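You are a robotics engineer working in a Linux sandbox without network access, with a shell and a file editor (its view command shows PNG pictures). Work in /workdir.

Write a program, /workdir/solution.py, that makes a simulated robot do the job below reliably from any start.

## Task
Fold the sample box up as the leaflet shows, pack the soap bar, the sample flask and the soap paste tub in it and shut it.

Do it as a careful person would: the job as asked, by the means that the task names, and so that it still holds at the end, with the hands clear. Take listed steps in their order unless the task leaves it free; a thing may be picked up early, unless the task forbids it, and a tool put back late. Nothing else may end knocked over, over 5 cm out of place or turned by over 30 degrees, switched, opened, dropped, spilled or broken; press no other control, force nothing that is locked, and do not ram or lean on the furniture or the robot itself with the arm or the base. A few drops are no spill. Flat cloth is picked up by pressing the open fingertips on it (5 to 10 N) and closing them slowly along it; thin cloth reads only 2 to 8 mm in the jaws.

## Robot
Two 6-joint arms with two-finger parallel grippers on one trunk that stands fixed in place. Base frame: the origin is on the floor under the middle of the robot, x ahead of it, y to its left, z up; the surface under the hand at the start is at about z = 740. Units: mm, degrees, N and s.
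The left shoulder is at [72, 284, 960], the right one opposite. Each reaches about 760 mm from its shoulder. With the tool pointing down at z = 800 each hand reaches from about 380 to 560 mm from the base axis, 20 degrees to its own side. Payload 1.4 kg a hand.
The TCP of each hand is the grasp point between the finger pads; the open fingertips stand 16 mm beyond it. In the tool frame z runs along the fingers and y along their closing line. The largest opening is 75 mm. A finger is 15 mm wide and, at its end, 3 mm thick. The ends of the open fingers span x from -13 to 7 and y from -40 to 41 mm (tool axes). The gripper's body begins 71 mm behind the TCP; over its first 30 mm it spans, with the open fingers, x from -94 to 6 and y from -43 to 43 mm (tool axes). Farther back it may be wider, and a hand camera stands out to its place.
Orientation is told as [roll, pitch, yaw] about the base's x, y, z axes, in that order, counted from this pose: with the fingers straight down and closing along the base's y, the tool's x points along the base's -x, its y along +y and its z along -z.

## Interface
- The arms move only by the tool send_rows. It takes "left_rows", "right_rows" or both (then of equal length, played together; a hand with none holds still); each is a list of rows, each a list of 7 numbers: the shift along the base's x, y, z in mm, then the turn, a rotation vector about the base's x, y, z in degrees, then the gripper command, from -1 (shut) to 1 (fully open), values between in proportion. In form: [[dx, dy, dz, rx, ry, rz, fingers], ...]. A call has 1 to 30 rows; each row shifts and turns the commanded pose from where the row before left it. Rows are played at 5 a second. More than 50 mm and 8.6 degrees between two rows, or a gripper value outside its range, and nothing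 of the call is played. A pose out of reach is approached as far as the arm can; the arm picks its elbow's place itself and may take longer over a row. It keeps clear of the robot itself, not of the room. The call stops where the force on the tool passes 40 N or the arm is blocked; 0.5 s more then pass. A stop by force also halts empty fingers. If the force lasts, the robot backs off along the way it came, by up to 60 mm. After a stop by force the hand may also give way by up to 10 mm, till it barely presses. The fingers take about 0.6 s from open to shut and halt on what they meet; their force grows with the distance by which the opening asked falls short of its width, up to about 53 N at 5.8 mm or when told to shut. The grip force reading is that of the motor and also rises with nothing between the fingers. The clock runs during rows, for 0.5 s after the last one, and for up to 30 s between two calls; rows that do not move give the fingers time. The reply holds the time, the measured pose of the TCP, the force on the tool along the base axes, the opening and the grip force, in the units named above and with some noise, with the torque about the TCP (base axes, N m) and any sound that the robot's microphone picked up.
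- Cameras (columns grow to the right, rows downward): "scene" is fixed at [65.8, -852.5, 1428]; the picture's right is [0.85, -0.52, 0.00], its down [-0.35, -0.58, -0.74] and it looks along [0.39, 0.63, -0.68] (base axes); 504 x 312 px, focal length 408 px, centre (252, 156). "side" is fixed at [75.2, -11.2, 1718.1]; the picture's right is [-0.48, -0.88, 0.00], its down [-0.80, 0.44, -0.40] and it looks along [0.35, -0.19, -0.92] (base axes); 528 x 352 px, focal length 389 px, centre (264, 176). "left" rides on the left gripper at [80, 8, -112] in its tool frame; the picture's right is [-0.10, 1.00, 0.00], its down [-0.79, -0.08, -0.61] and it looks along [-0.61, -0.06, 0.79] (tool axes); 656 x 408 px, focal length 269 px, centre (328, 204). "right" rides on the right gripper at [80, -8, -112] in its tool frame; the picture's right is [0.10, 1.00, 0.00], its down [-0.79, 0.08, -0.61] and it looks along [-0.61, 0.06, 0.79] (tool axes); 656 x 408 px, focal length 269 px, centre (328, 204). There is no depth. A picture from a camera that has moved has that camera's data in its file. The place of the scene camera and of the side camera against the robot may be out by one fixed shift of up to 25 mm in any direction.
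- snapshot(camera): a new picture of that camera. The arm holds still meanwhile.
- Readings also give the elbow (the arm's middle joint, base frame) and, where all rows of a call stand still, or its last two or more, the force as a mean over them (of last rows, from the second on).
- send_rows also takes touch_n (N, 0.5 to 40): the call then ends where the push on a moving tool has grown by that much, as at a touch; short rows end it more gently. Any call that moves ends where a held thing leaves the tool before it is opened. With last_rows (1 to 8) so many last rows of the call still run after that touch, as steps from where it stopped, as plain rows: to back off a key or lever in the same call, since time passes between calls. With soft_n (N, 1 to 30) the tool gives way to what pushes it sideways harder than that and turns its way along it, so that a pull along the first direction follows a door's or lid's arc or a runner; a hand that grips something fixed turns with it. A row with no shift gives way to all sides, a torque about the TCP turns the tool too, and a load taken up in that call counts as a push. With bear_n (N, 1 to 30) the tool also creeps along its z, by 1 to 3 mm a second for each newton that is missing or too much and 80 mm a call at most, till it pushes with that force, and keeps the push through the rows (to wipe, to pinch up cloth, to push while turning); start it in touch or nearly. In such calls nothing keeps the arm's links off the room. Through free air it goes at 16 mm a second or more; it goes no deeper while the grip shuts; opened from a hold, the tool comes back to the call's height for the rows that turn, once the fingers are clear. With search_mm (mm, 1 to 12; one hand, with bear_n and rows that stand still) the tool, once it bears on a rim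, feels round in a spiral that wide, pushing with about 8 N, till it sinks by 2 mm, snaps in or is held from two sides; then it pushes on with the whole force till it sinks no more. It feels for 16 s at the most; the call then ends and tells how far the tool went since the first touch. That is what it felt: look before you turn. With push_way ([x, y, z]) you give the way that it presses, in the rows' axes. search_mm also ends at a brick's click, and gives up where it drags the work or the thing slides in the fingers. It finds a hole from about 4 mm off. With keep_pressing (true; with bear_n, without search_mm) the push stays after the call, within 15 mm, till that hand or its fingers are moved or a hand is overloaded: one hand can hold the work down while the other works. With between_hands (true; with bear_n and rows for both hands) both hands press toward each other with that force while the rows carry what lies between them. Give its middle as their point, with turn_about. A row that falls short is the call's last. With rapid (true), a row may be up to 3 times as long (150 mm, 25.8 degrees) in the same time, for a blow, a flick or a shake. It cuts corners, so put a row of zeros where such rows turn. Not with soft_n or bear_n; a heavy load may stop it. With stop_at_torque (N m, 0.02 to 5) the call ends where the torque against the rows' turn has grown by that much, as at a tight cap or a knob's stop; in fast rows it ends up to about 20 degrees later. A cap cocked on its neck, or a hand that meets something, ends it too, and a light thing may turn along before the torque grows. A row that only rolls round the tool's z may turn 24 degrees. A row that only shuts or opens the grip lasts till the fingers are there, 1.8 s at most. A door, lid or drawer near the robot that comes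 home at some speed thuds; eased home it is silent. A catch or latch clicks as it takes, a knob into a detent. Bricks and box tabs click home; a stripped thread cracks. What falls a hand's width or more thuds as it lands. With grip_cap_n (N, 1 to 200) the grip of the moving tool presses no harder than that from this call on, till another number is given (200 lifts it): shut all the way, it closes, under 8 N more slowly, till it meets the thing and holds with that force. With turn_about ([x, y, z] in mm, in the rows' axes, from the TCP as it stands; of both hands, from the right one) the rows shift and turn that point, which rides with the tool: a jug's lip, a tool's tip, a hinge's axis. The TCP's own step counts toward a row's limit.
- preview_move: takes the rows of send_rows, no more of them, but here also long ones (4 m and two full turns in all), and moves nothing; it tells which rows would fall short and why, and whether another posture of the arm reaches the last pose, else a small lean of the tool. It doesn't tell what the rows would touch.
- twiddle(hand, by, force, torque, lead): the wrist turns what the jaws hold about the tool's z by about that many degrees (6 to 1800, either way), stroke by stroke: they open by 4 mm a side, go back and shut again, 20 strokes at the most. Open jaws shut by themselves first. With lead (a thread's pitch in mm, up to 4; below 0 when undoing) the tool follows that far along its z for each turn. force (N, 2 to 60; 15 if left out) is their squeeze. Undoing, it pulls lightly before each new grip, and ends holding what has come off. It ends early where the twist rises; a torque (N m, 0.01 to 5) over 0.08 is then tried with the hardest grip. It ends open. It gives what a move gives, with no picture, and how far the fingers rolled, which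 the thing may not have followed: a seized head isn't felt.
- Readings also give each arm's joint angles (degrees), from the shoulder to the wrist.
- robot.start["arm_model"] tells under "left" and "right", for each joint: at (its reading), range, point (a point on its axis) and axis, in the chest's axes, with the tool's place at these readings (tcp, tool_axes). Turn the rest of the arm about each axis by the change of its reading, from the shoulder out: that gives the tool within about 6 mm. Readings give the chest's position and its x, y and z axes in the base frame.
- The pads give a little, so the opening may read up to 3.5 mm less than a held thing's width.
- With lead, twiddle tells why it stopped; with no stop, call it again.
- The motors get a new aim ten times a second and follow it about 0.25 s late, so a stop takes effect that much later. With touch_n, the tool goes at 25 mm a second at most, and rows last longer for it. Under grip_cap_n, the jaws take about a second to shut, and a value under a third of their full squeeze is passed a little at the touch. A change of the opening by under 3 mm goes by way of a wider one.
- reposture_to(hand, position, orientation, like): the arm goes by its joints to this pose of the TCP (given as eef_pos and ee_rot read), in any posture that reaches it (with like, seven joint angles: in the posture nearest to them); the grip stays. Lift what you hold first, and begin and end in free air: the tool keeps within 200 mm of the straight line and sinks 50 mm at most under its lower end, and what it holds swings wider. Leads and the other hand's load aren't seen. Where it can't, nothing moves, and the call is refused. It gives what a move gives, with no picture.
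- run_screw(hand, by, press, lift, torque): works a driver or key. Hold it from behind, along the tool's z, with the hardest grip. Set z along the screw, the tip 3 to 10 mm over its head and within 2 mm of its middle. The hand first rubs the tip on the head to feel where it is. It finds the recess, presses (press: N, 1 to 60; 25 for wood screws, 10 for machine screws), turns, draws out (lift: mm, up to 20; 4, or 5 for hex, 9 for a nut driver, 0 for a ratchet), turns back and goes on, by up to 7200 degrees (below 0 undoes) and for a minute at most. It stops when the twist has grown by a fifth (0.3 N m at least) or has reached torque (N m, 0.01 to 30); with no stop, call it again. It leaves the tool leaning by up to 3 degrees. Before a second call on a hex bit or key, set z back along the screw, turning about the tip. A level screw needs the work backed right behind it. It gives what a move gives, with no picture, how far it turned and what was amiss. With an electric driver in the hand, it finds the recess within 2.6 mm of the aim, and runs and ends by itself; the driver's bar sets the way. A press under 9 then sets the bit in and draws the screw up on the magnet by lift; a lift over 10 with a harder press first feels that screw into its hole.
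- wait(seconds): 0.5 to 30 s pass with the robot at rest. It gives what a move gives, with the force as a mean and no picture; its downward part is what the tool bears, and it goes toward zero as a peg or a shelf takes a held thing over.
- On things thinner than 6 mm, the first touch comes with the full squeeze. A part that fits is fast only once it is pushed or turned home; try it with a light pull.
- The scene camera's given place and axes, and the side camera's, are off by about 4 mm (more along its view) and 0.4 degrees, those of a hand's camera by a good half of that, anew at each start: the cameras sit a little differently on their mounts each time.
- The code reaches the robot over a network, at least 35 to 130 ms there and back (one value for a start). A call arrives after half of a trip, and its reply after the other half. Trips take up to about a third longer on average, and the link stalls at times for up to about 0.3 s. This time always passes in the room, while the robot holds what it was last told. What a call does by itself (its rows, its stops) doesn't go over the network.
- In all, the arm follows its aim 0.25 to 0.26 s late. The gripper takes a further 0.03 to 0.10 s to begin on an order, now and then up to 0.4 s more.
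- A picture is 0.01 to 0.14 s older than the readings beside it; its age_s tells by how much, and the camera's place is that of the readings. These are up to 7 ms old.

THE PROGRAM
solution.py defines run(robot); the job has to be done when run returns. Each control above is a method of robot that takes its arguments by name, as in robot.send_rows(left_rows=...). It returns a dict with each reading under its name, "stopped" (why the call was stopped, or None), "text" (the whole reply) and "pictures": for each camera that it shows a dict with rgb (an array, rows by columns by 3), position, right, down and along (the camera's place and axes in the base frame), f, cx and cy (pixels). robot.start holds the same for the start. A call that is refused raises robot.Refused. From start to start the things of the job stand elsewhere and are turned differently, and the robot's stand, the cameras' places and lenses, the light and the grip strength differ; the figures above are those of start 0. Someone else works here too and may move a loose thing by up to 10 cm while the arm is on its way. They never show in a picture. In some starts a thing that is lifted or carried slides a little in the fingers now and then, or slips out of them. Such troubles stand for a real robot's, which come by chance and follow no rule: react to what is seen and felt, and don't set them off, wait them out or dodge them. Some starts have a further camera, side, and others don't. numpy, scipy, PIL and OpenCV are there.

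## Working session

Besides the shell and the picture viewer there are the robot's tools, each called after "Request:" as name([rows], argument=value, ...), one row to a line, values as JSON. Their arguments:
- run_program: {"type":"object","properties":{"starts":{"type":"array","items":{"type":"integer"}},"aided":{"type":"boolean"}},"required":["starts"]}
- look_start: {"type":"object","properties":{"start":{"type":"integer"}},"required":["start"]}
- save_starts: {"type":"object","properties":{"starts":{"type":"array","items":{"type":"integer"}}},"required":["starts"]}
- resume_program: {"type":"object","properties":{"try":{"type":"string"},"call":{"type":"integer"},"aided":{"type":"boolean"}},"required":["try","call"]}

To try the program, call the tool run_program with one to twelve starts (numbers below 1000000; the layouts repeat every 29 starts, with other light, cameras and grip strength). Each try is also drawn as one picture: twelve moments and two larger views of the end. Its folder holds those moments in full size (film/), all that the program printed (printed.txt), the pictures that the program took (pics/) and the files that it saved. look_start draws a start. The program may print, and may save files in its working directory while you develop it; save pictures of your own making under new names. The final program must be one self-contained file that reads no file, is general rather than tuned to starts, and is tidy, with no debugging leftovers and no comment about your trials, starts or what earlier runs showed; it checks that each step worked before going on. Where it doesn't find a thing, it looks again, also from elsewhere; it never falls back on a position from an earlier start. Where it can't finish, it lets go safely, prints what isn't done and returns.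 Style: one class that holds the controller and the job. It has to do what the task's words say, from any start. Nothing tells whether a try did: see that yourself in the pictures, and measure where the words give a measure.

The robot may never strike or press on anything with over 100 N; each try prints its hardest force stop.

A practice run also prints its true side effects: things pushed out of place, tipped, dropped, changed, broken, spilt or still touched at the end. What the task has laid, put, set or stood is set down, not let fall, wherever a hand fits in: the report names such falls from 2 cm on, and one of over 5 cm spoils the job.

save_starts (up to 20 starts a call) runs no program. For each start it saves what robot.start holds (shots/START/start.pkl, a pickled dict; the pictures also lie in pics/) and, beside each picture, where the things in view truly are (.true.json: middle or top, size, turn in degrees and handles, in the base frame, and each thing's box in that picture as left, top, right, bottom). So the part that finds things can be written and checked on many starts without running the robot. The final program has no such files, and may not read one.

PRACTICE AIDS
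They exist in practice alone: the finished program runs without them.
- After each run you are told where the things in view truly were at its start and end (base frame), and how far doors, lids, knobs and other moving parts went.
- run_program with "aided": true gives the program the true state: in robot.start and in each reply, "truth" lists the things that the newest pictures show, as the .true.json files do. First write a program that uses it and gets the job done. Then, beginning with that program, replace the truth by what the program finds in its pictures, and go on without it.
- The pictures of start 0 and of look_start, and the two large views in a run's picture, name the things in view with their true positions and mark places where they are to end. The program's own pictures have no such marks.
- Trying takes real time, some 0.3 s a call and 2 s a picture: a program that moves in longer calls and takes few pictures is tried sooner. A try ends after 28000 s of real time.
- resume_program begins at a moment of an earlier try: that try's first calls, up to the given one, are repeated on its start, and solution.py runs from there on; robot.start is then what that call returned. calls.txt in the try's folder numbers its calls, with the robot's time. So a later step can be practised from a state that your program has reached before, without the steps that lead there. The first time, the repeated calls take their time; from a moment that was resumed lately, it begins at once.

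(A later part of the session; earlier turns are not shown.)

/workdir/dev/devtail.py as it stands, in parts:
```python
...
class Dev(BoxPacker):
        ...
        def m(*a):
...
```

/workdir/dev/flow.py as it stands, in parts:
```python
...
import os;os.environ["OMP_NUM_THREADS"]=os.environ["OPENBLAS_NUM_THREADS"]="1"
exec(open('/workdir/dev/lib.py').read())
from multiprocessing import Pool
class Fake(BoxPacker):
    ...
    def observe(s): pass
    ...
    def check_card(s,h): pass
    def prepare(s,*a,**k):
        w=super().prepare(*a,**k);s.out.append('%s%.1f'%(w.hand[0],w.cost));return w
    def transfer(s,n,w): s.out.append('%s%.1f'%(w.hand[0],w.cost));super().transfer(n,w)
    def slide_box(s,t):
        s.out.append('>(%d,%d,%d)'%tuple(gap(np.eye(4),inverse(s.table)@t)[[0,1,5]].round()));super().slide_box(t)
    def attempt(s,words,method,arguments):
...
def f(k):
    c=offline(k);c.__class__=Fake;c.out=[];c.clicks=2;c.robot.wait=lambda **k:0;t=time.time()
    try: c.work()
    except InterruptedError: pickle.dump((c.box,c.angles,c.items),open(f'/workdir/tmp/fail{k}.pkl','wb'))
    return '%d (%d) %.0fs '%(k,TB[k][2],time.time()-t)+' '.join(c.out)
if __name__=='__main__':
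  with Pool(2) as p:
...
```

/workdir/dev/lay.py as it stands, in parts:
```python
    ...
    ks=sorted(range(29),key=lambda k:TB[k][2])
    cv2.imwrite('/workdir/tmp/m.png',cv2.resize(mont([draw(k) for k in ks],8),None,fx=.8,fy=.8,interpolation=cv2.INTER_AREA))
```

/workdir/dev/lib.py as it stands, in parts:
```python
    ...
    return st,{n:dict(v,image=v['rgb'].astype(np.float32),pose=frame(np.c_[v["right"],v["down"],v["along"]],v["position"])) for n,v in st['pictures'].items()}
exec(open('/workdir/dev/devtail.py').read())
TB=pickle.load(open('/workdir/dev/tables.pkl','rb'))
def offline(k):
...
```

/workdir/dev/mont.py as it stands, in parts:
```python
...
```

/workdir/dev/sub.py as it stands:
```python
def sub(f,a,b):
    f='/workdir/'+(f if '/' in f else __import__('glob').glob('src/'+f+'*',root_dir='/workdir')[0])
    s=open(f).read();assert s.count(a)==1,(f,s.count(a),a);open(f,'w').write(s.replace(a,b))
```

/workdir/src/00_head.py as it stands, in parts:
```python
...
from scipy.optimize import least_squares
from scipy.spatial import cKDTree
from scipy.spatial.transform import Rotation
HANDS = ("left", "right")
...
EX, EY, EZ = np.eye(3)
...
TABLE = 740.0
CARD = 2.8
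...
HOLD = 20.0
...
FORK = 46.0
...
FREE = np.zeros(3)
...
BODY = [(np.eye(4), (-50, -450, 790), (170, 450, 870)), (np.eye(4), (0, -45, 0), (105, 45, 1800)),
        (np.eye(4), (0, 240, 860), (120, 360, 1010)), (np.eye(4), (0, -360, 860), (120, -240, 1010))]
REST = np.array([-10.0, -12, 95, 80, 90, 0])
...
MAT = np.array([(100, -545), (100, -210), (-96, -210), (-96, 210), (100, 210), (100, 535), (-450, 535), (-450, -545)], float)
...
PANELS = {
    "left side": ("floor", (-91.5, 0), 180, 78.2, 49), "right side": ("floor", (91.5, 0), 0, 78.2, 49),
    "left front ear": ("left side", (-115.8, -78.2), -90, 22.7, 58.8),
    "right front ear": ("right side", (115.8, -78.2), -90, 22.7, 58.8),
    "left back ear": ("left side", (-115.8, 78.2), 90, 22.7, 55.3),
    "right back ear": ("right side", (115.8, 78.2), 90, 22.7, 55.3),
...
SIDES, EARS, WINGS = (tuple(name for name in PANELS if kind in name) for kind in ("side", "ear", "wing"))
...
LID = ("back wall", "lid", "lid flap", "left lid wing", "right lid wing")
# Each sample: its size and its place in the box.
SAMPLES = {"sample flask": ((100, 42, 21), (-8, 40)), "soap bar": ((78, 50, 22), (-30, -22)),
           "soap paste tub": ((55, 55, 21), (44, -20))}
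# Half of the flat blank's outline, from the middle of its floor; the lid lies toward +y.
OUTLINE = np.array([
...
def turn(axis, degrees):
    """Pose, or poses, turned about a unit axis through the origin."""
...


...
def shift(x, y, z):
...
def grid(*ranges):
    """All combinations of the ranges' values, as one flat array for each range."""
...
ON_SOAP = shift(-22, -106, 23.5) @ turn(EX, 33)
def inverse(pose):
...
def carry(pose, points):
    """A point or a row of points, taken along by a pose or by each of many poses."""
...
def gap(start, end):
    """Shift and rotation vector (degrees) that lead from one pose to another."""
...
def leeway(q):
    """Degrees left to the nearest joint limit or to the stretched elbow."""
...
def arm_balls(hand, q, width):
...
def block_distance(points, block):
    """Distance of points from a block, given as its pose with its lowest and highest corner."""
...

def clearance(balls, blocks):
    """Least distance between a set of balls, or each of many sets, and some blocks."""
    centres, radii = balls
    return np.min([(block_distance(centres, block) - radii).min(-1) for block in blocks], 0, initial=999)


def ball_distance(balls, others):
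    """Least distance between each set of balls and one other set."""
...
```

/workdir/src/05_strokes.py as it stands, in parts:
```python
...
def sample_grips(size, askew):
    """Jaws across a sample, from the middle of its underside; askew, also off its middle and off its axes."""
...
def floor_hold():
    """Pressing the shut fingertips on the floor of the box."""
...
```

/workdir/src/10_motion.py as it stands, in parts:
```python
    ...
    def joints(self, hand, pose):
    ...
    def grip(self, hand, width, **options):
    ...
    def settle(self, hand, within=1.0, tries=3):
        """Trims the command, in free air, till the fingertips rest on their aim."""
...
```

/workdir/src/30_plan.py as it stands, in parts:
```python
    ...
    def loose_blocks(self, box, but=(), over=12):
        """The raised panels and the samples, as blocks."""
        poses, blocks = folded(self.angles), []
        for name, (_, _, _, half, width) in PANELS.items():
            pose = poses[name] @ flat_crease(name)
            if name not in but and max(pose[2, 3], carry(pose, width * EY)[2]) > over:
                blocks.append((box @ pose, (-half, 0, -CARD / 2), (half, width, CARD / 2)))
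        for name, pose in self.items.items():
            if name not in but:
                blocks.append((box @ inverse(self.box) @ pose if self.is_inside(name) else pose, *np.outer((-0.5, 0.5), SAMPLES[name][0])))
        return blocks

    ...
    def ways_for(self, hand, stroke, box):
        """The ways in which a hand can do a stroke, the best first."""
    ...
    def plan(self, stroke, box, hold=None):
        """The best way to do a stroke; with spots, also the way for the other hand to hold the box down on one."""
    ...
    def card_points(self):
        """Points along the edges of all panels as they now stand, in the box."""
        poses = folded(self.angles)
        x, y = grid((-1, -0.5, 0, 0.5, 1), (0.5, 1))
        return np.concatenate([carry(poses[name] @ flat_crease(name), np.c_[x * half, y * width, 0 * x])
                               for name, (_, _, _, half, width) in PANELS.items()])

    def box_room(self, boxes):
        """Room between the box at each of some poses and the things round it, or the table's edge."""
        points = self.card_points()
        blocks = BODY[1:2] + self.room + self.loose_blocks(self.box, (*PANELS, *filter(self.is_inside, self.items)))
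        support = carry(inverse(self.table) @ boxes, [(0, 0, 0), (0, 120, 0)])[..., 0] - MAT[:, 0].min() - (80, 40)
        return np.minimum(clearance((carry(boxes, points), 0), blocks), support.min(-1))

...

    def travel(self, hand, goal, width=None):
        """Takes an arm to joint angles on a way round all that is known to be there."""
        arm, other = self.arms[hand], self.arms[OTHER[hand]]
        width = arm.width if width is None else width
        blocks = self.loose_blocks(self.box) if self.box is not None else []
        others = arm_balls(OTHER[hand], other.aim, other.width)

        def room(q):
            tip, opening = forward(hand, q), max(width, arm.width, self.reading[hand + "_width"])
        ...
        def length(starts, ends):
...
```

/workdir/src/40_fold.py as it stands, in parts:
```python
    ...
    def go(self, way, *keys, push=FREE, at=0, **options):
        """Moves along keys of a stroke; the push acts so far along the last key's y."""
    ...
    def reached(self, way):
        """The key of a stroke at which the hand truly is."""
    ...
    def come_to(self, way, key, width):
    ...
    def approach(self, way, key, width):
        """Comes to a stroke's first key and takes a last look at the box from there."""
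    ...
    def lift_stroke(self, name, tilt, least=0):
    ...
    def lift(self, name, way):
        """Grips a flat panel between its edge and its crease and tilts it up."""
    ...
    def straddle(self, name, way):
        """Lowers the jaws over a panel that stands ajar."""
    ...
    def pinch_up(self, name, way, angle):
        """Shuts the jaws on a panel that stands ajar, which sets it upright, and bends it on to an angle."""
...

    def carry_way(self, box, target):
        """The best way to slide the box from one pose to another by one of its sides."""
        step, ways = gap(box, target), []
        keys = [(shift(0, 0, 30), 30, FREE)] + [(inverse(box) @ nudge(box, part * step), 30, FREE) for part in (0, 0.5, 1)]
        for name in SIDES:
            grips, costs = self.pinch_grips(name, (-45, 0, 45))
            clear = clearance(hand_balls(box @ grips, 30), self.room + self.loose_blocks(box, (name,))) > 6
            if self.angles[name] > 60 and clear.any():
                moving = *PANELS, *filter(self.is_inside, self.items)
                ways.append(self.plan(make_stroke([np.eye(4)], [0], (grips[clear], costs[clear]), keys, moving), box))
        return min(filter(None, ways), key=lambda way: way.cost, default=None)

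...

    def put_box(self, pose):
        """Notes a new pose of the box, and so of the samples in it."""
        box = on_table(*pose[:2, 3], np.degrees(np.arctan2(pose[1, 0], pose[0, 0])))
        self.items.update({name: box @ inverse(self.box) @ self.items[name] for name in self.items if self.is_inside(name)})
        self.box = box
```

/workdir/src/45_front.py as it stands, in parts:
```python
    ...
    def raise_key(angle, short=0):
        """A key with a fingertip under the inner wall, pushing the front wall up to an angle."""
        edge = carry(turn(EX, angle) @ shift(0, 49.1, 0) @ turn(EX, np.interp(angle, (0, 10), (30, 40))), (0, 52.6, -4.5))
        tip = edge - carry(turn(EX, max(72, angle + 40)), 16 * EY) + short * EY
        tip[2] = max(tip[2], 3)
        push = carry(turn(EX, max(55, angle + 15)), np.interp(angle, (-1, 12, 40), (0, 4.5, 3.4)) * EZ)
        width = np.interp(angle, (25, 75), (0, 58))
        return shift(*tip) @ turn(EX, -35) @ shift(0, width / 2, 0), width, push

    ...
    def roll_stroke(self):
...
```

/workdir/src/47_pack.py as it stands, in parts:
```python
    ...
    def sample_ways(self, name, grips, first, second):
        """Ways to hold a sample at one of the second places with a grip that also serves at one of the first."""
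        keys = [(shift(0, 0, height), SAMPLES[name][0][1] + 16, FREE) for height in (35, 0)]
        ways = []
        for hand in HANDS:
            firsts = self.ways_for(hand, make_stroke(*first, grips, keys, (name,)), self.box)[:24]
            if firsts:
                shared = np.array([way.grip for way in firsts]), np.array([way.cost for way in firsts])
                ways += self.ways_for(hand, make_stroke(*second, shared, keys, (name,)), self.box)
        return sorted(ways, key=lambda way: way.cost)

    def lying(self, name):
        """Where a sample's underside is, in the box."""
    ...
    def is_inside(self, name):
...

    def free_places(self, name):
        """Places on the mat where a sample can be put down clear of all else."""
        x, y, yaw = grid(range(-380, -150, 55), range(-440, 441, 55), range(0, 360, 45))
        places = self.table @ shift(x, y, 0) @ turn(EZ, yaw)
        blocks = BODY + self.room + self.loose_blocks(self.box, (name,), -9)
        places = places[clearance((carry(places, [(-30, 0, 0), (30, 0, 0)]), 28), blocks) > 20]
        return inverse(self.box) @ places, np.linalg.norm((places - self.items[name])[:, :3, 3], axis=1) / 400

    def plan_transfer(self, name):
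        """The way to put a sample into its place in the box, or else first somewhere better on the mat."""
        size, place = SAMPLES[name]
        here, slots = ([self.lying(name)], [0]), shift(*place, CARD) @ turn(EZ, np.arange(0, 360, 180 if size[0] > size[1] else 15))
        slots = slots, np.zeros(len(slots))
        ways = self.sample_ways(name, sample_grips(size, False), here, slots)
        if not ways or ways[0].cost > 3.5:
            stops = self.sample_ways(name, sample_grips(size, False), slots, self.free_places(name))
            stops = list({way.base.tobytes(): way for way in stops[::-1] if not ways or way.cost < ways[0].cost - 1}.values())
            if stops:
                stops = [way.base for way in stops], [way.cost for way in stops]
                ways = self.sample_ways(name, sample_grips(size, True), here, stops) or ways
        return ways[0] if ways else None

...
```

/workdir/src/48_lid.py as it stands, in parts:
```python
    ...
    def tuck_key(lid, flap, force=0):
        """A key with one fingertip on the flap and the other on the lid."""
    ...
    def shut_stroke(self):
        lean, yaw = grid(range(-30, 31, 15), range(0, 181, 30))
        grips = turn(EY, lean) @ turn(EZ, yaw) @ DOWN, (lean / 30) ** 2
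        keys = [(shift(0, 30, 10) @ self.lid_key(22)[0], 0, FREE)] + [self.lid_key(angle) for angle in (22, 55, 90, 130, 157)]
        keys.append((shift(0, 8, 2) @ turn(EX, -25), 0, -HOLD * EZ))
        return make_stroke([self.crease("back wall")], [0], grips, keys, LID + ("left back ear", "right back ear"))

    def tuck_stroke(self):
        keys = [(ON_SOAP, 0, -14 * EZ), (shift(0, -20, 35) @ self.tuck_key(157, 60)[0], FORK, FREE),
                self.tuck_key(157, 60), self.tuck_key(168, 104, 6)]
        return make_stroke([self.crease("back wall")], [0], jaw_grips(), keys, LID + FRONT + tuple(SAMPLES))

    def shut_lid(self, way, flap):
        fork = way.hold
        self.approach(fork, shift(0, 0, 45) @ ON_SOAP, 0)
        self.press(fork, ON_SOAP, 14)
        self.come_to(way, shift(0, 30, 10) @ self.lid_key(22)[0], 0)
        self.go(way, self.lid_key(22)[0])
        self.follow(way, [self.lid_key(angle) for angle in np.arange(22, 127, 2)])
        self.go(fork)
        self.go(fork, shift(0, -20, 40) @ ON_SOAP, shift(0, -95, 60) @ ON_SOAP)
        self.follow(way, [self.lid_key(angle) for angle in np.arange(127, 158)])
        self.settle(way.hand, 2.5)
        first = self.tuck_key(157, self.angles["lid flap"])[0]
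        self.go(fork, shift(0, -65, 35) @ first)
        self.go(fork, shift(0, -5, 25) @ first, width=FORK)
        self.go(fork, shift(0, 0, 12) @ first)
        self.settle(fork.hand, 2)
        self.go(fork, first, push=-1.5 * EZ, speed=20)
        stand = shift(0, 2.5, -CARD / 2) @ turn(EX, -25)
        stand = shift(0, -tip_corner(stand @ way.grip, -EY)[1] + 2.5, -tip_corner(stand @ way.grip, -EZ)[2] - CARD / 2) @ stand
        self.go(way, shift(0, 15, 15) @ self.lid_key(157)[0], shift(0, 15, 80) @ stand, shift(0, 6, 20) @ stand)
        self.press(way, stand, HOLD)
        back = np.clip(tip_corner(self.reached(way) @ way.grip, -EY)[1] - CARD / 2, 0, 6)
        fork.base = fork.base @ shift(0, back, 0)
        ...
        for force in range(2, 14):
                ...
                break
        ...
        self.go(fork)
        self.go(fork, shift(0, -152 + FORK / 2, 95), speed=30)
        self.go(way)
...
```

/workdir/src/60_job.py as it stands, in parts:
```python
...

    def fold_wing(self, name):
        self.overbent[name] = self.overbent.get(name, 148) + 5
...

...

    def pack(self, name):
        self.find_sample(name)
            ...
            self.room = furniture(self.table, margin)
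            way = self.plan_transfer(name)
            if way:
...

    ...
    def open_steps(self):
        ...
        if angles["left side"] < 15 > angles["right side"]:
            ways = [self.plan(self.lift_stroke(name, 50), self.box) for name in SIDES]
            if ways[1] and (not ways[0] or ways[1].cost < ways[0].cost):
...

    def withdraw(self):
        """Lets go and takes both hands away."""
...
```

```bash
cd /workdir; timeout 570 python3 dev/flow.py 2>&1| grep -v "^The box" > tmp/flow.txt; awk '{n=gsub(/>\(/,">("); s=$0; if (s ~ /FAIL|LEE|Not/) print $1,$2,$3,n,substr(s,length(s)-110); else printf "%s ok(%d moves) ", $1,n}' tmp/flow.txt
```

```text
0 ok(3 moves) 1 ok(6 moves) 2 (90) 5s 5  Rbe >(-290,-105,12) l2.1 | Rbe >(-315,-140,36) l0.2 | crease_front l2.3 | fold_front FAIL no arm can get at it
3 (0) 11s 4 ub r1.6 | tub l1.2 | shut_box >(-365,0,0) l3.8 LEE-14(shut_lid) LEE-17(shut_lid) LEE-21(shut_lid) LEE-19(swing)
4 (0) 10s 4 (-265,70,-12) l3.9 | ask r2.0 | bar r1.9 | tub r1.2 | shut_box >(-290,70,-12) l2.4 LEE-2(shut_lid) LEE-1(swing)
5 (0) 0s 0 5 (0) 0s | Ls FAIL no arm can get at it
6 ok(4 moves) 7 ok(7 moves) 8 (44) 3s 1 8 (44) 3s | Rs l0.8 | Ls >(-290,0,12) l1.4 | Lfe | Rfe | Rfe | Lbe FAIL no arm can get at it
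9 (45) 16s 3 4) l0.6 | fold_back >(-340,-70,-24) l4.3 | ask r5.2 | ask r0.2 | bar r2.0 | tub r5.2 | tub r1.2 | shut_box l1.8
10 (0) 6s 2 E-10(shut_lid) LEE-10(shut_lid) LEE-10(shut_lid) LEE-10(shut_lid) LEE0(shut_lid) LEE-17(shut_lid) LEE-15(swing)
11 (46) 11s 4 2) l1.1 | fold_back >(-290,-35,-12) l3.9 | ask l5.8 | ask l0.1 | bar r5.2 | bar r2.3 | tub l2.2 | shut_box l3.3
12 (90) 8s 5  | Rbe >(-290,-70,0) l1.4 | Rbe >(-315,-70,-12) l2.2 | crease_front l2.3 | fold_front FAIL no arm can get at it
13 ok(5 moves) 14 (45) 10s 4  | Rw l0.5 | flap >(-240,-175,0) l1.6 | fold_back >(-265,-70,0) l4.2 | ask l6.0 | bar FAIL no arm can get at it
15 ok(8 moves) 16 ok(6 moves) 17 (2) 7s 2 .4 | flap l0.5 | fold_back l2.1 | ask r2.0 | bar l2.0 | tub l1.3 | shut_box l2.0 LEE-13(shut_lid) LEE-12(swing)
18 ok(7 moves) 19 ok(5 moves) 20 ok(4 moves) 21 ok(5 moves) 22 (44) 6s 3 40,-105,0) l0.9 | Lbe | Rbe | crease_front r1.4 | fold_front >(-265,-105,0) r2.5 | Lw FAIL no arm can get at it
23 (90) 8s 5  Rbe >(-290,-105,12) l1.3 | Rbe >(-290,-140,24) l1.4 | crease_front l2.3 | fold_front FAIL no arm can get at it
24 ok(7 moves) 25 (48) 8s 3 ) r1.8 | Rbe | Rbe | crease_front >(-265,0,0) r1.7 | fold_front >(-265,0,0) r2.5 | Lw FAIL no arm can get at it
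26 (90) 6s 3  | Rbe >(-265,-70,0) l0.5 | Rbe >(-315,-70,-12) l1.4 | crease_front l2.3 | fold_front FAIL no arm can get at it
27 (90) 4s 2  | Rbe >(-290,-70,24) l1.9 | Rbe >(-315,-70,36) l1.9 | crease_front l1.8 | fold_front FAIL no arm can get at it
28 (45) 8s 4  l0.5 | flap >(-290,-175,-12) l1.2 | fold_back >(-315,-105,-12) l3.8 | ask r2.4 | bar FAIL no arm can get at it
```

```bash
cd /workdir; cat > dev/pl.py <<'E'
exec(open('/workdir/dev/lib.py').read())
def load(k):
    c=offline(k);c.box,c.angles,c.items=pickle.load(open(f'/workdir/tmp/fail{k}.pkl','rb'));return c
def plot(c,label=''):
    im=np.full((480,400,3),255,np.uint8)
    def P(p): q=carry(inverse(c.table),np.array(p,float));return np.int32(np.c_[(q[:,0]+950)*.36,(650-q[:,1])*.36])
    def poly(p,col,fill=0): (cv2.fillPoly(im,[P(p)],col) if fill else cv2.polylines(im,[P(p)],1,col))
    poly(carry(c.table,np.c_[MAT,0*MAT[:,0]]),(170,220,170),1)
    def blk(b,col):
        pose,lo,hi=b;pts=carry(pose,np.array(grid(*zip(lo,hi))).T);cv2.polylines(im,[cv2.convexHull(P(pts))],1,col)
    for b in BODY: blk(b,(0,0,0))
    for b in c.loose_blocks(c.box,(),-9): blk(b,(200,0,0))
    for s in(1,-1): cv2.circle(im,tuple(map(int,P([(60,300*s,0)])[0])),int(490*.36),(0,0,255))
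    cv2.putText(im,str(label),(5,20),0,.6,(0,0,0));return im
if __name__=='__main__' and sys.argv[0].endswith('pl.py'):
    ims=[plot(load(int(k)),k) for k in sys.argv[1:]]
    while len(ims)%4: ims.append(ims[0]*0)
    cv2.imwrite('/workdir/tmp/m.png',np.vstack([np.hstack(ims[i:i+4]) for i in range(0,len(ims),4)]))
E
python3 dev/pl.py 2 27 5 8 22 25 14 28; python3 -c "
import pickle;T=pickle.load(open('dev/tables.pkl','rb'));print({k:[int(x) for x in T[k]] for k in (2,12,23,26,27,0,3,4,5,10,17)})"
```

```text
{2: [221, 583, 90], 12: [232, 585, 90], 23: [225, 577, 90], 26: [241, 584, 90], 27: [279, 586, 90], 0: [639, -125, 0], 3: [740, 214, 0], 4: [736, -75, 0], 5: [743, -69, 0], 10: [641, 223, 0], 17: [679, 162, 2]}
```

View /workdir/tmp/m.png

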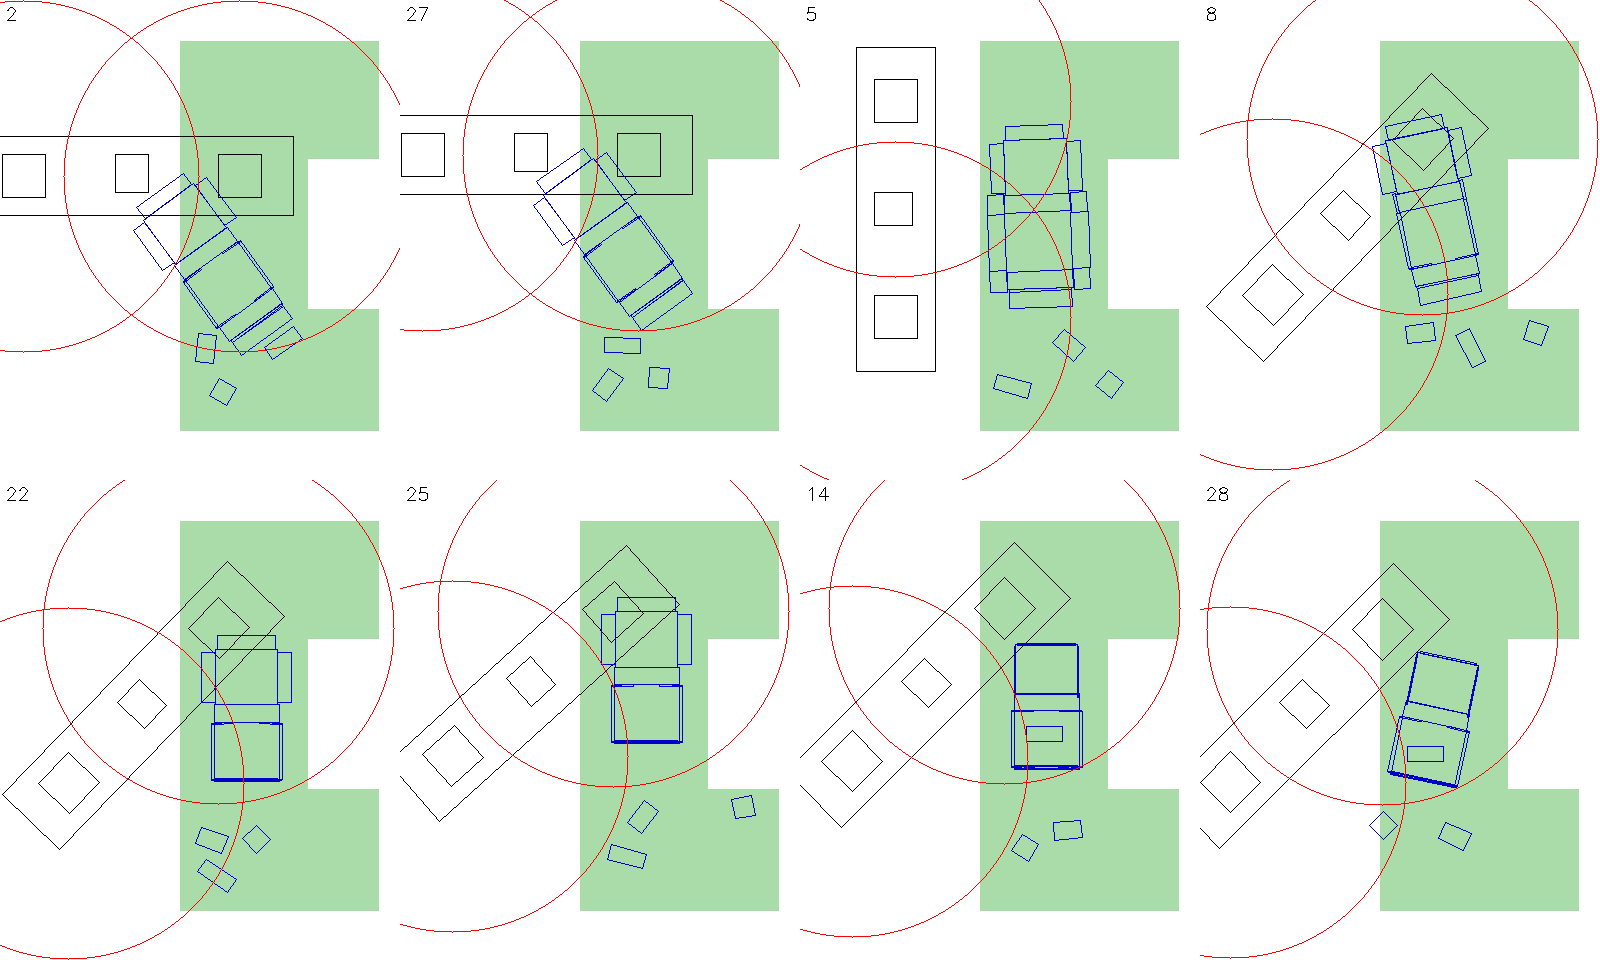

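```bash
cd /workdir; cat > tmp/e.py <<'E'
exec(open('dev/sub.py').read())
def cut(f,a,b,new):
    f=__import__('glob').glob('src/'+f+'*')[0];s=open(f).read();i=s.index(a);j=s.index(b,i) if b else len(s);open(f,'w').write(s[:i]+new+s[j:])
open('dev/sub.py','a').write('''def cut(f,a,b,new):
    f=f if '/' in f else __import__('glob').glob('/workdir/src/'+f+'*')[0];s=open(f).read();i=s.index(a);j=s.index(b,i) if b else len(s);open(f,'w').write(s[:i]+new+s[j:])
''')
sub('00','from scipy.spatial import cKD','from scipy.sparse.csgraph import dijkstra\nfrom scipy.spatial import cKD')
cut('30','    def box_room','    def travel','''    def box_room(self, boxes, but=()):
        """Room between the box at each of some poses and the things round it, or the table's edge."""
        blocks = [BODY[1], (np.eye(4), (-60, -460, TABLE + 57), (180, 460, 1100))] + self.room
        blocks += self.loose_blocks(self.box, (*PANELS, *filter(self.is_inside, self.items), *but))
        support = carry(inverse(self.table) @ boxes, [(0, 0, 0), (0, 70, 0)])[..., 0] - MAT[:, 0].min() - (70, 45)
        return np.minimum(clearance((carry(boxes, self.card_points()), 0), blocks), support.min(-1))

    def box_routes(self, but=()):
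        """Routes along which the box can be slid, the shortest first."""
        x, y, yaw = grid(range(-370, -150, 25), range(-330, 250, 30), range(-180, 180, 10))
        boxes = self.table @ shift(x, y, 0) @ turn(EZ, yaw)
        boxes = np.array([self.box, *boxes[self.box_room(boxes, but) > 4]])
        tree = cKDTree(np.c_[carry(boxes, 70 * EY), 180 * boxes[:, :2, 0]])
        lengths, before = dijkstra(tree.sparse_distance_matrix(tree, 62), indices=0, return_predecessors=True)
        routes = {0: []}
        for i in np.argsort(lengths)[1:np.isfinite(lengths).sum()]:
            routes[i] = routes[before[i]] + [boxes[i]]
            yield routes[i]

''')
cut('40','    def carry_way','        for name in SIDES','''    def carry_way(self, box, route):
        """The best way to slide the box along a route by one of its sides."""
        keys, ways = [(shift(0, 0, 30), 30, FREE)] + [(inverse(box) @ pose, 30, FREE) for pose in (box, *route)], []
''')
sub('40','self.angles[name] > 60 and','self.angles[name] > 40 and')
cut('40','    def slide_box','    def put_box','''    def slide_box(self, route):
        """Slides the box along a route, in several goes where one grip cannot take it all the way."""
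        while route:
            legs = (route[:count] for count in range(len(route), 0, -1))
            way, leg = next(((way, leg) for leg in legs if (way := self.carry_way(self.box, leg))), (None, None))
            if not way:
                return
            keys, route = inverse(self.box) @ np.array(leg), route[len(leg):]
            self.approach(way, shift(0, 0, 30), 30)
            self.go(way, np.eye(4), speed=40)
            self.grip(way.hand, 0, grip_cap_n=30)
            self.check_card(way.hand)
            if not self.go(way, *shift(0, 0, 1.5) @ keys, speed=50):
                self.put_box(self.box @ self.reached(way))
                raise InterruptedError("the box did not come along")
            self.settle(way.hand, 3)
            self.grip(way.hand, 30, grip_cap_n=200)
            self.go(way, shift(0, 0, 35) @ keys[-1])
            self.put_box(self.box @ keys[-1])
            self.withdraw()
            self.observe()

''')
cut('60','    def prepare','    def fold_wing','''    def better_place(self, stroke, hold, limit, least, but=()):
        """A route to where a stroke costs under a limit, or else the least, with that cost."""
        best = None
        for count, route in enumerate(self.box_routes(but)):
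            way = self.plan(stroke, route[-1], hold)
            if way and way.cost < least and self.carry_way(route[-1], []):
                least, best = way.cost, route
            if best and least < limit + count / 200:
                break
        return best, least

    def prepare(self, stroke, hold=None, limit=2.5):
        """The way to do a stroke, after the box has been slid to where that goes well."""
        way = self.plan(stroke, self.box, hold)
        for _ in range(3):
            if way and way.cost < limit + 0.7 or not self.can_slide():
                break
            route, least = self.better_place(stroke, hold, limit, way.cost - 0.7 if way else 99)
            if not route:
                break
            self.slide_box(route)
            way, limit = self.plan(stroke, self.box, hold), max(limit, least)
        if not way:
            raise InterruptedError("no arm can get at it")
        return way

    def can_slide(self):
        return max(self.angles[name] for name in SIDES) > 40

    def fold_panel(self, name):
        angle = 102 if name == "lid flap" else 140
        while angle > 90 and not self.can_slide() and not self.plan(self.lift_stroke(name, angle - 90), self.box):
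            angle -= 10
        way = self.prepare(self.lift_stroke(name, angle - 90))
        if self.angles[name] < 15:
            self.lift(name, way)
        else:
            self.straddle(name, way)
        self.pinch_up(name, way, angle)

''')
sub('60','self.lift_stroke(name, 50), self.box) for name in SIDES]','self.lift_stroke(name, 50), self.box) or self.plan(self.lift_stroke(name, 0), self.box) for name in SIDES]')
cut('00','# Each sample','# Half of the flat','''# Each sample: its size, the places across the box that it may take, and its place along the box.
SAMPLES = {"sample flask": ((100, 42, 21), (-18, 0, 18), 44), "soap bar": ((78, 50, 22), (-30, 30), -18),
           "soap paste tub": ((55, 55, 21), (-44, 44), -20)}
''')
cut('47','    def free_places','        ways = self.sample_ways','''    def free_places(self, name):
        """Places on the mat where a sample can be put down clear of all else."""
        x, y, yaw = grid(range(-380, -150, 55), range(-440, 441, 55), range(0, 360, 45))
        places = self.table @ shift(x, y, 0) @ turn(EZ, yaw)
        blocks = BODY + self.room + self.loose_blocks(self.box, (name,), -9)
        places = places[clearance((carry(places, [(-30, 0, 0), (30, 0, 0)]), 28), blocks) > 20]
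        return inverse(self.box) @ places, np.linalg.norm((places - self.items[name])[:, :3, 3], axis=1) / 400

    def slots(self, name):
        """A sample's places in the box; those that another sample takes up cost most."""
        (length, width, height), across, along = SAMPLES[name]
        x, yaw = grid(across, range(0, 360, 180 if length > width else 30))
        places = shift(x, along, CARD) @ turn(EZ, yaw)
        ends = carry(self.box @ places, [(end * (length - width) / 2, 0, height / 2) for end in (-1, 0, 1)])
        return places, np.clip(-clearance((ends, width / 2), self.room + self.loose_blocks(self.box, (*PANELS, name))), 0, None)

    def plan_transfer(self, name):
        """The way to put a sample into its place in the box, or else first somewhere better on the mat."""
        size, here, slots = SAMPLES[name][0], ([self.lying(name)], [0]), self.slots(name)
''')
sub('47','[1] + 16, FREE','[1] + 12, FREE')
sub('48','''        self.go(fork, shift(0, -20, 40) @ ON_SOAP, shift(0, -95, 60) @ ON_SOAP)
''','''        self.go(fork, shift(0, -30, 45) @ ON_SOAP)
        self.angles.update({"back wall": 90, "lid": 36})
        self.travel(fork.hand, REST)
''')
sub('48','''        self.go(fork, shift(0, -65, 35) @ first)
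        self.go(fork, shift(0, -5, 25) @ first, width=FORK)
''','''        self.angles["lid"] = 67
        self.come_to(fork, shift(0, -10, 25) @ first, FORK)
''')
sub('48','''        keys = [(ON_SOAP, 0, -14 * EZ), (shift(0, -20, 35) @''','''        keys = [(shift(0, 0, 45) @ ON_SOAP, 0, FREE), (ON_SOAP, 0, -14 * EZ), (shift(0, -10, 25) @''')
sub('48','''        keys.append((shift(0, 8, 2) @ turn(EX, -25), 0, -HOLD * EZ))''','''        keys += [(shift(0, 30, 80) @ turn(EX, -25), 0, FREE), (shift(0, 8, 2) @ turn(EX, -25), 0, -HOLD * EZ)]''')
sub('dev/flow.py',"inverse(s.table)@t)","inverse(s.table)@t[-1])");sub('dev/devtail.py',"inverse(s.table)@t)","inverse(s.table)@t[-1])")
E
python3 tmp/e.py; cat > dev/fs <<'E'
#!/bin/bash
cd /workdir; timeout 570 python3 dev/flow.py "$@" 2>&1| grep -v "^The box" > tmp/flow.txt; awk '{n=gsub(/>\(/,">("); s=$0; if (s ~ /FAIL|LEE|Not|rror/) print "\n",$1,$2,$3,n,substr(s,length(s)-130); else printf "%s ok(%d %s) ", $1,n,$3}' tmp/flow.txt
E
chmod +x dev/fs; dev/fs
```

```text
0 ok(3 13s) 
 1 (46) 7s 3 9 | Lbe | Rbe | Rbe | crease_front >(-270,-90,10) r1.3 | fold_front >(-295,-90,10) r4.0 LEE-1(swing) | Lw FAIL no arm can get at it

 2 (90) 7s 5  >(-270,-90,10) l1.3 | Rbe >(-270,-90,0) l0.9 | Rbe >(-295,-90,-10) l1.3 | crease_front l2.4 | fold_front FAIL no arm can get at it

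 3 (0) 8s 4 5 | ask l1.7 | bar l1.0 | tub r2.2 | shut_box >(-370,-30,-20) l2.7 LEE-15(shut_lid) LEE-18(shut_lid) LEE-22(shut_lid) LEE-19(swing)
4 ok(3 15s) 5 ok(5 19s) 
 6 (46) 23s 6 45,-150,0) l1.3 | fold_back >(-245,0,0) l3.9 | ask l4.5 | ask l0.2 | bar r2.0 | tub r6.0 | tub l1.0 | shut_box >(-245,-30,-10) l3.3
7 ok(6 18s) 
 8 (44) 4s 1 8 (44) 4s | Rs l0.8 | Ls >(-295,0,10) l1.9 | Lfe | Rfe | Rfe | Lbe FAIL no arm can get at it

 9 (45) 20s 3 4 | flap l1.8 | fold_back >(-295,-150,0) >(-295,-150,0) r4.2 | ask r8.2 | ask r2.2 | bar r0.9 | tub r5.1 | tub r1.1 | shut_box l4.2

 10 (0) 8s 2 EE-11(shut_lid) LEE-11(shut_lid) LEE-11(shut_lid) LEE-11(shut_lid) LEE-11(shut_lid) LEE-11(shut_lid) LEE-17(shut_lid) LEE-16(swing)

 11 (46) 14s 3  flap >(-270,-120,-10) l1.1 | fold_back >(-345,-60,-20) l3.8 | ask l5.4 | ask l0.2 | bar r4.2 | bar r1.2 | tub r1.1 | shut_box l2.1

 12 (90) 8s 4  | Lbe >(-270,-90,10) l0.7 | Rbe | Rbe >(-245,-90,0) l2.5 | crease_front >(-320,-60,20) l1.9 | fold_front FAIL no arm can get at it
13 ok(7 30s) 
 14 (45) 11s 6 | Rw l0.4 | Rw l0.4 | flap >(-270,-180,-10) l0.8 | fold_back >(-270,-150,0) >(-270,-150,0) >(-270,-150,0) FAIL no arm can get at it

 15 (46) 18s 8 w l0.6 | flap >(-195,-210,10) l1.3 | fold_back >(-245,-90,0) l3.8 | ask r2.2 | bar r0.9 | tub l2.9 | shut_box >(-245,-120,-10) l3.5
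16 ok(5 20s) 17 ok(3 10s) 
 18 (44) 22s 6 lap >(-220,-150,20) l2.2 | fold_back >(-295,-30,0) l4.5 | ask r1.9 | bar r0.9 | tub r2.4 | tub r1.1 | shut_box >(-295,-60,-10) l2.7
19 ok(3 12s) 20 ok(5 20s) 21 ok(6 17s) 
 22 (44) 8s 3 Rfe | Rfe | Lbe >(-245,-120,0) l0.3 | Lbe | Rbe | crease_front >(-270,-120,0) r1.2 | fold_front r3.4 | Lw FAIL no arm can get at it

 23 (90) 7s 4 0,-60,10) l1.0 | Lbe >(-270,-90,10) l0.8 | Rbe | Rbe >(-270,-120,0) l2.4 | crease_front l2.5 | fold_front FAIL no arm can get at it
24 ok(8 24s) 
 25 (48) 26s 3 .6 | Lw l1.6 | Rw l0.5 | Rw l0.5 | flap l1.2 | fold_back >(-295,-60,-20) l3.8 | ask r0.8 | bar l1.9 | tub FAIL no arm can get at it

 26 (90) 4s 3 >(-270,-60,20) l0.2 | Rbe >(-320,-90,10) l0.6 | Rbe >(-345,-60,-20) l0.4 | crease_front l2.4 | fold_front FAIL no arm can get at it

 27 (90) 7s 3 | Lbe | Rbe >(-320,-60,10) l0.5 | Rbe >(-370,-90,10) l1.1 | crease_front >(-295,-30,30) l1.9 | fold_front FAIL no arm can get at it
28 ok(5 13s) 
```

```bash
cd /workdir; sed -i 's/if (s ~ .FAIL|LEE|Not|rror.)/if (s ~ \/FAIL|LEE|Not |Error\/)/' dev/fs; cat > tmp/a.py <<'E'
exec(open('/workdir/dev/pl.py').read())
ims=[]
for k in (2,27):
  c=load(k)
  for but in ((),tuple(SAMPLES)):
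    R=list(c.box_routes(but));print(k,len(R));S=c.roll_stroke();H=floor_hold();res=[]
    for r in R:
        b=r[-1];ws=[(c.ways_for(h,S,b)+[None])[0] for h in HANDS]
        if any(ws):
            hs=[(c.ways_for(h,H,b)+[None])[0] for h in HANDS];w=c.plan(S,b,H)
            res.append((round(w.cost,1) if w else 99,len(r),gap(np.eye(4),inverse(c.table)@b)[[0,1,5]].round().tolist(),[round(x.cost,1) if x else None for x in ws+hs]))
    print(len(res),sum(x[0]<99 for x in res));[print('  ',str(x).replace('np.float64','')) for x in sorted(res,key=lambda x:(x[0],sum(y or 20 for y in x[3])))[:7]]
E
python3 tmp/a.py; grep -E "^(6|9) " tmp/flow.txt | grep -oE ".{20}(FAIL|LEE|Not|rror).{30}"
```

```text
2 87
0 0
2 920
72 7
   ((4.0), 15, [-345.0, -240.0, 140.0], [(0.2), None, (0.0), (3.2)])
   ((4.7), 14, [-345.0, -240.0, 130.0], [(0.4), None, (0.0), (2.8)])
   ((4.7), 16, [-345.0, -240.0, 150.0], [(0.7), None, (0.0), (3.0)])
   ((4.8), 15, [-345.0, -270.0, 140.0], [(0.0), None, (0.2), (4.1)])
   ((5.6), 14, [-345.0, -270.0, 130.0], [(0.1), None, (0.2), (3.8)])
   ((5.9), 15, [-320.0, -240.0, 140.0], [(0.8), None, (0.0), (4.1)])
   ((6.6), 16, [-320.0, -240.0, 150.0], [(1.5), None, (0.0), (4.2)])
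27 194
0 0
27 1079
142 8
   ((4.1), 11, [-345.0, -180.0, 140.0], [(0.2), None, (0.0), (3.3)])
   ((4.7), 10, [-345.0, -180.0, 130.0], [(0.4), None, (0.0), (2.9)])
   ((4.9), 11, [-345.0, -210.0, 140.0], [(0.0), None, (0.0), (4.1)])
   ((5.0), 12, [-345.0, -180.0, 150.0], [(0.9), None, (0.0), (3.1)])
   ((5.2), 13, [-370.0, -210.0, 160.0], [(0.1), None, (0.0), (2.9)])
   ((5.7), 10, [-345.0, -210.0, 130.0], [(0.1), None, (0.0), (3.9)])
   ((6.1), 11, [-320.0, -180.0, 140.0], [(1.0), None, (0.0), (4.1)])
2 | fold_front r3.8 LEE-2(swing) | Lw >(-270,-120,10)
3 | fold_front r2.7 LEE-14(lock_front) | Lw >(-295,-1
```

```bash
cd /workdir; cat >> dev/pl.py <<'E'
def why(c,hand,S,b,n=4):
    poses=b@S.bases[:,None,None]@S.keys@S.grips[:,None];q=c.joints(hand,poses);L=leeway(q);B=arm_balls(hand,q,S.widths)
    R=np.stack([clearance(B,BODY),clearance(B,c.room),clearance(B,BODY[:1]+c.loose_blocks(b,S.touches)),(B[0][...,2]-B[1]).min(-1)-TABLE],-1)
    sc=np.minimum(L.min(-1)-5,R.min((-1,-2))-4)
    for i in np.argsort(-sc.ravel())[:n]:
        a,g=np.unravel_index(i,sc.shape);j=L[a,g].argmin();print('   ',hand,a,g,'z',S.grips[g][:3,2],'lee',L[a,g].round().astype(int),'q',q[a,g,j].round().astype(int),'room',R[a,g].min(0).round().astype(int),R[a,g].min(1).argmin())
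E
cat > tmp/a.py <<'E'
exec(open('/workdir/dev/pl.py').read())
c=load(2);S=c.roll_stroke();H=floor_hold()
for p in ((-345,-90,90),(-345,-150,90),(-345,-150,60),(-345,-150,110),(-345,-30,0),(-345,-60,-30),(-320,-60,30)):
    b=c.table@shift(*p[:2],0)@turn(EZ,p[2]);w=c.ways_for('left',S,b);h=c.ways_for('right',H,b);print(p,c.box_room(b,SAMPLES).round(),[x.cost for x in w[:1]+h[:1]],max([ball_distance(y.balls,x.balls) for x in w[:25] for y in h[:100]],default=None));why(c,'left',S,b,1)
E
python3 tmp/a.py
```

```text
(-345, -90, 90) -10.0 [np.float64(0.34617067500696314)] None
    left 4 8 z [-0.3  0.  -0.9] lee [ 5  6  7 13 20 31] q [-30  67  66  83  73 -42] room [27 -5  5 17] 0
(-345, -150, 90) -10.0 [np.float64(1.0219849803434335)] None
    left 4 4 z [ 0.  0. -1.] lee [21 22 23 31 36 40] q [-32  61  72  67  61 -37] room [23 -4 28 23] 0
(-345, -150, 60) -1.0 [np.float64(2.846292002822441), np.float64(1.541281783777567)] 77.33503102733094
    left 4 0 z [ 0.3  0.  -0.9] lee [ 7 15 20 30 35 47] q [-23  77  38  81  53 -52] room [32  6  7 27] 0
(-345, -150, 110) -6.0 [np.float64(0.9892326121972186)] None
    left 3 0 z [ 0.3  0.  -0.9] lee [44 40 37 33 31 36] q [-20  15 144  -2  61  11] room [-12 -19 -12  27] 0
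(-345, -30, 0) 2.0 [np.float64(0.9575280958973743)] None
    left 4 1 z [ 0.3  0.  -0.9] lee [-5  2  6 14 24 32] q [-2 78 45 93 71 88] room [ 34 144   7  17] 5
(-345, -60, -30) -8.0 [np.float64(0.6335768120856821)] None
    left 0 8 z [-0.3  0.  -0.9] lee [-34  -8  -1   9  19  33] q [ 33 105 -12 122 109 -88] room [ 16 224   7  18] 5
(-320, -60, 30) -12.0 [np.float64(0.8178792202350507)] None
    left 4 1 z [ 0.3  0.  -0.9] lee [ 4  9 12 19 18 13] q [-22  71  57  84  66  97] room [29 20  7 17] 5
```

```bash
cd /workdir; cat > tmp/e.py <<'E'
exec(open('dev/sub.py').read())
cut('30','    def box_room','    def travel','''    def box_routes(self):
        """Routes along which the box can be slid, the shortest first; a sample in the way makes a route longer."""
        x, y, yaw = grid(range(-375, -170, 20), range(-330, 250, 30), range(-180, 180, 10))
        boxes = self.table @ shift(x, y, 0) @ turn(EZ, yaw)
        blocks = [BODY[1], (np.eye(4), (-60, -460, TABLE + 57), (180, 460, 1100))] + self.room
        support = carry(inverse(self.table) @ boxes, [(0, 0, 0), (0, 70, 0)])[..., 0] - MAT[:, 0].min() > (70, 34)
        boxes = np.array([self.box, *boxes[(clearance((carry(boxes, self.card_points()), 0), blocks) > 4) & support.all(-1)]])
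        samples = self.loose_blocks(self.box, (*PANELS, *filter(self.is_inside, self.items)))
        tolls = sum((clearance((carry(boxes, self.card_points()), 0), [block]) < 8 for block in samples), np.full(len(boxes), 0.5))
        tree = cKDTree(np.c_[carry(boxes, 70 * EY), 180 * boxes[:, :2, 0]])
        lengths, before = dijkstra(tree.sparse_distance_matrix(tree, 62).multiply(tolls).tocsr(), indices=0, return_predecessors=True)
        routes = {0: []}
        for i in np.argsort(lengths, kind="stable")[1:np.isfinite(lengths).sum()]:
            routes[i] = routes[before[i]] + [boxes[i]]
            yield routes[i]

''')
sub('30','x, y = grid((-1, -0.5, 0, 0.5, 1), (0.5, 1))','x, y = grid((-1, -0.5, 0, 0.5, 1), (0.4, 1))')
cut('47','    def free_places','    def slots','''    def free_places(self, name, route=()):
        """Places on the mat where a sample can be put down clear of all else, and of the box on a route."""
        x, y, yaw = grid(range(-385, 0, 45), range(-480, 441, 45), range(0, 360, 45))
        places = self.table @ shift(x, y, 0) @ turn(EZ, yaw)
        blocks = BODY + self.room + [block for box in (self.box, *route) for block in self.loose_blocks(box, (name,), -9)]
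        places = places[(clearance((carry(places, [(-25, 0, 0), (25, 0, 0)]), 28), blocks) > 18) & (places[:, 0, 3] > 220)]
        return inverse(self.box) @ places, np.linalg.norm((places - self.items[name])[:, :3, 3], axis=1) / 400

''')
sub('47','''    def plan_transfer(self, name):
        """The way to put a sample into its place in the box, or else first somewhere better on the mat."""
        size, here, slots = SAMPLES[name][0], ([self.lying(name)], [0]), self.slots(name)
''','''    def plan_transfer(self, name, route):
        """The way to put a sample out of a route's way, or else into the box, if need be by way of a better place on the mat."""
        size, here, slots = SAMPLES[name][0], ([self.lying(name)], [0]), self.slots(name)
        if route:
            return next(iter(self.sample_ways(name, sample_grips(size, True), here, self.free_places(name, route))), None)
''')
sub('60','def pack(self, name):','def pack(self, name, route=()):');sub('60','self.plan_transfer(name)','self.plan_transfer(name, route)')
sub('60','limit, least, but=()):','limit, least):');sub('60','box_routes(but)','box_routes()')
sub('60','''            self.slide_box(route)
''','''            self.clear_way(route)
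            self.slide_box(route)
''')
sub('60','''    def can_slide''','''    def clear_way(self, route):
        """Puts aside the samples that the box would meet on a route."""
        points = carry(np.array(route), self.card_points()).reshape(-1, 3)
        for name in list(self.items):
            if not self.is_inside(name) and block_distance(points, sample_block(name, self.items[name])).min() < 4:
                self.pack(name, route)
                self.withdraw()

    def can_slide''')
sub('30','blocks.append((box @ inverse(self.box) @ pose if self.is_inside(name) else pose, *np.outer((-0.5, 0.5), SAMPLES[name][0])))','blocks.append(sample_block(name, box @ inverse(self.box) @ pose if self.is_inside(name) else pose))')
sub('00','def clearance(','''def sample_block(name, pose):
    return pose, *np.outer((-0.5, 0.5), SAMPLES[name][0])


def clearance(''')
sub('45','return shift(*tip) @ turn(EX, -35) @','return shift(*tip) @ turn(EX, -np.interp(angle, (5, 40), (27, 35))) @')
sub('48','keys += [(shift(0, 30, 80)','keys += [(shift(0, 30, 80)')
sub('48','self.tuck_key(168, 104, 6)]','self.tuck_key(168, 104, 6), (shift(0, -146 + FORK / 2, 52), FORK, -8 * EZ),\n                (shift(0, -146 + FORK / 2, 85), FORK, FREE)]')
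sub('48','FORK / 2, 95)','FORK / 2, 85)')
E
python3 tmp/e.py; dev/fs
```

```text
 0 (0) 55s 2 w l0.5 | flap l1.1 | fold_back >(-255,-60,20) r3.5 | ask r0.2 | bar r2.6 | bar r0.8 | tub r1.1 | shut_box FAIL no arm can get at it

 1 (46) 55s 6 -240,-10) l1.7 | fold_back >(-255,-210,0) >(-255,-210,0) r4.3 | ask r0.3 | bar r1.4 | tub l2.4 | shut_box FAIL no arm can get at it

 2 (90) 58s 10 ap l0.6 >(-195,-270,50) l1.2 | fold_back >(-335,-180,70) l4.1 | ask l0.4 | bar l0.8 | tub l2.2 | shut_box FAIL no arm can get at it

 3 (0) 76s 3 .6 | Lw l2.6 | Rw l1.3 | Rw l1.3 | flap l0.6 | fold_back l2.5 | ask l1.7 | bar l1.0 | tub r2.4 | shut_box FAIL no arm can get at it

 4 (0) 101s 3 Rw l1.0 | Rw l1.0 | flap l0.8 | fold_back >(-315,-90,20) r4.6 | ask r1.5 | bar r0.8 | tub r1.1 | shut_box FAIL no arm can get at it

 5 (0) 102s 4 w l1.1 | flap l0.5 | fold_back >(-235,60,-10) l3.9 | ask r1.3 | bar r0.8 | tub r2.3 | tub r1.3 | shut_box FAIL no arm can get at it

 6 (46) 75s 5 ,0) l1.4 | fold_back >(-255,-90,0) r3.9 | ask l6.2 | ask r0.2 | bar r2.0 | tub r6.1 | tub r1.4 | shut_box FAIL no arm can get at it

 7 (46) 16s 8 150,20) l0.6 | Rw l0.6 | flap >(-255,-150,-10) l1.4 | fold_back >(-215,-90,0) >(-215,-90,0) >(-215,-90,0) FAIL no arm can get at it

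 8 (44) 76s 6 (-195,-240,10) l2.8 | fold_back >(-215,-90,0) l3.9 | ask r0.3 | bar r0.9 | tub l4.0 | tub l1.0 | shut_box FAIL no arm can get at it

 9 (45) 64s 2 ap l1.8 | fold_back >(-275,-150,0) r3.6 | ask r6.9 | ask r1.2 | bar r0.9 | tub r5.1 | tub r1.1 | shut_box FAIL no arm can get at it

 10 (0) 51s 2 .3 | Lw l2.3 | Rw l1.2 | Rw l1.2 | flap l0.6 | fold_back l2.4 | ask r3.1 | bar l0.8 | tub l2.9 | shut_box FAIL no arm can get at it

 11 (46) 68s 3 ) l1.2 | fold_back >(-335,-60,-20) l3.9 | ask l5.4 | ask l0.2 | bar r4.1 | bar r1.1 | tub r1.2 | shut_box FAIL no arm can get at it

 12 (90) 36s 10 .4 | Rw l0.7 >(-235,-270,60) r2.1 | flap l2.2 >(-255,-270,40) l2.0 | fold_back >(-335,-180,70) l4.3 | ask FAIL no arm can get at it

 13 (46) 75s 5  >(-235,-150,10) l3.0 | fold_back >(-215,0,0) l4.2 | ask r0.2 | bar r2.5 | tub r4.1 | tub r1.2 | shut_box FAIL no arm can get at it

 14 (45) 62s 5 2.1 | fold_back >(-275,-150,0) >(-275,-150,0) r3.5 | ask l6.9 | ask l0.2 | bar r2.9 | tub r1.1 | shut_box FAIL no arm can get at it

 15 (46) 8s 6  | Rbe | Rbe | crease_front >(-315,-60,10) r1.5 | fold_front >(-315,-60,10) >(-315,-60,10) >(-315,-60,10) FAIL no arm can get at it

 16 (45) 60s 6 6 | flap >(-255,-210,-10) l1.2 | fold_back >(-235,-90,0) l4.4 | ask r2.1 | bar r3.4 | tub r1.1 | shut_box FAIL no arm can get at it

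 17 (2) 71s 3 .6 | Lw l2.6 | Rw l1.3 | Rw l1.3 | flap l0.5 | fold_back l1.9 | ask r3.2 | bar l0.9 | tub l1.4 | shut_box FAIL no arm can get at it
```

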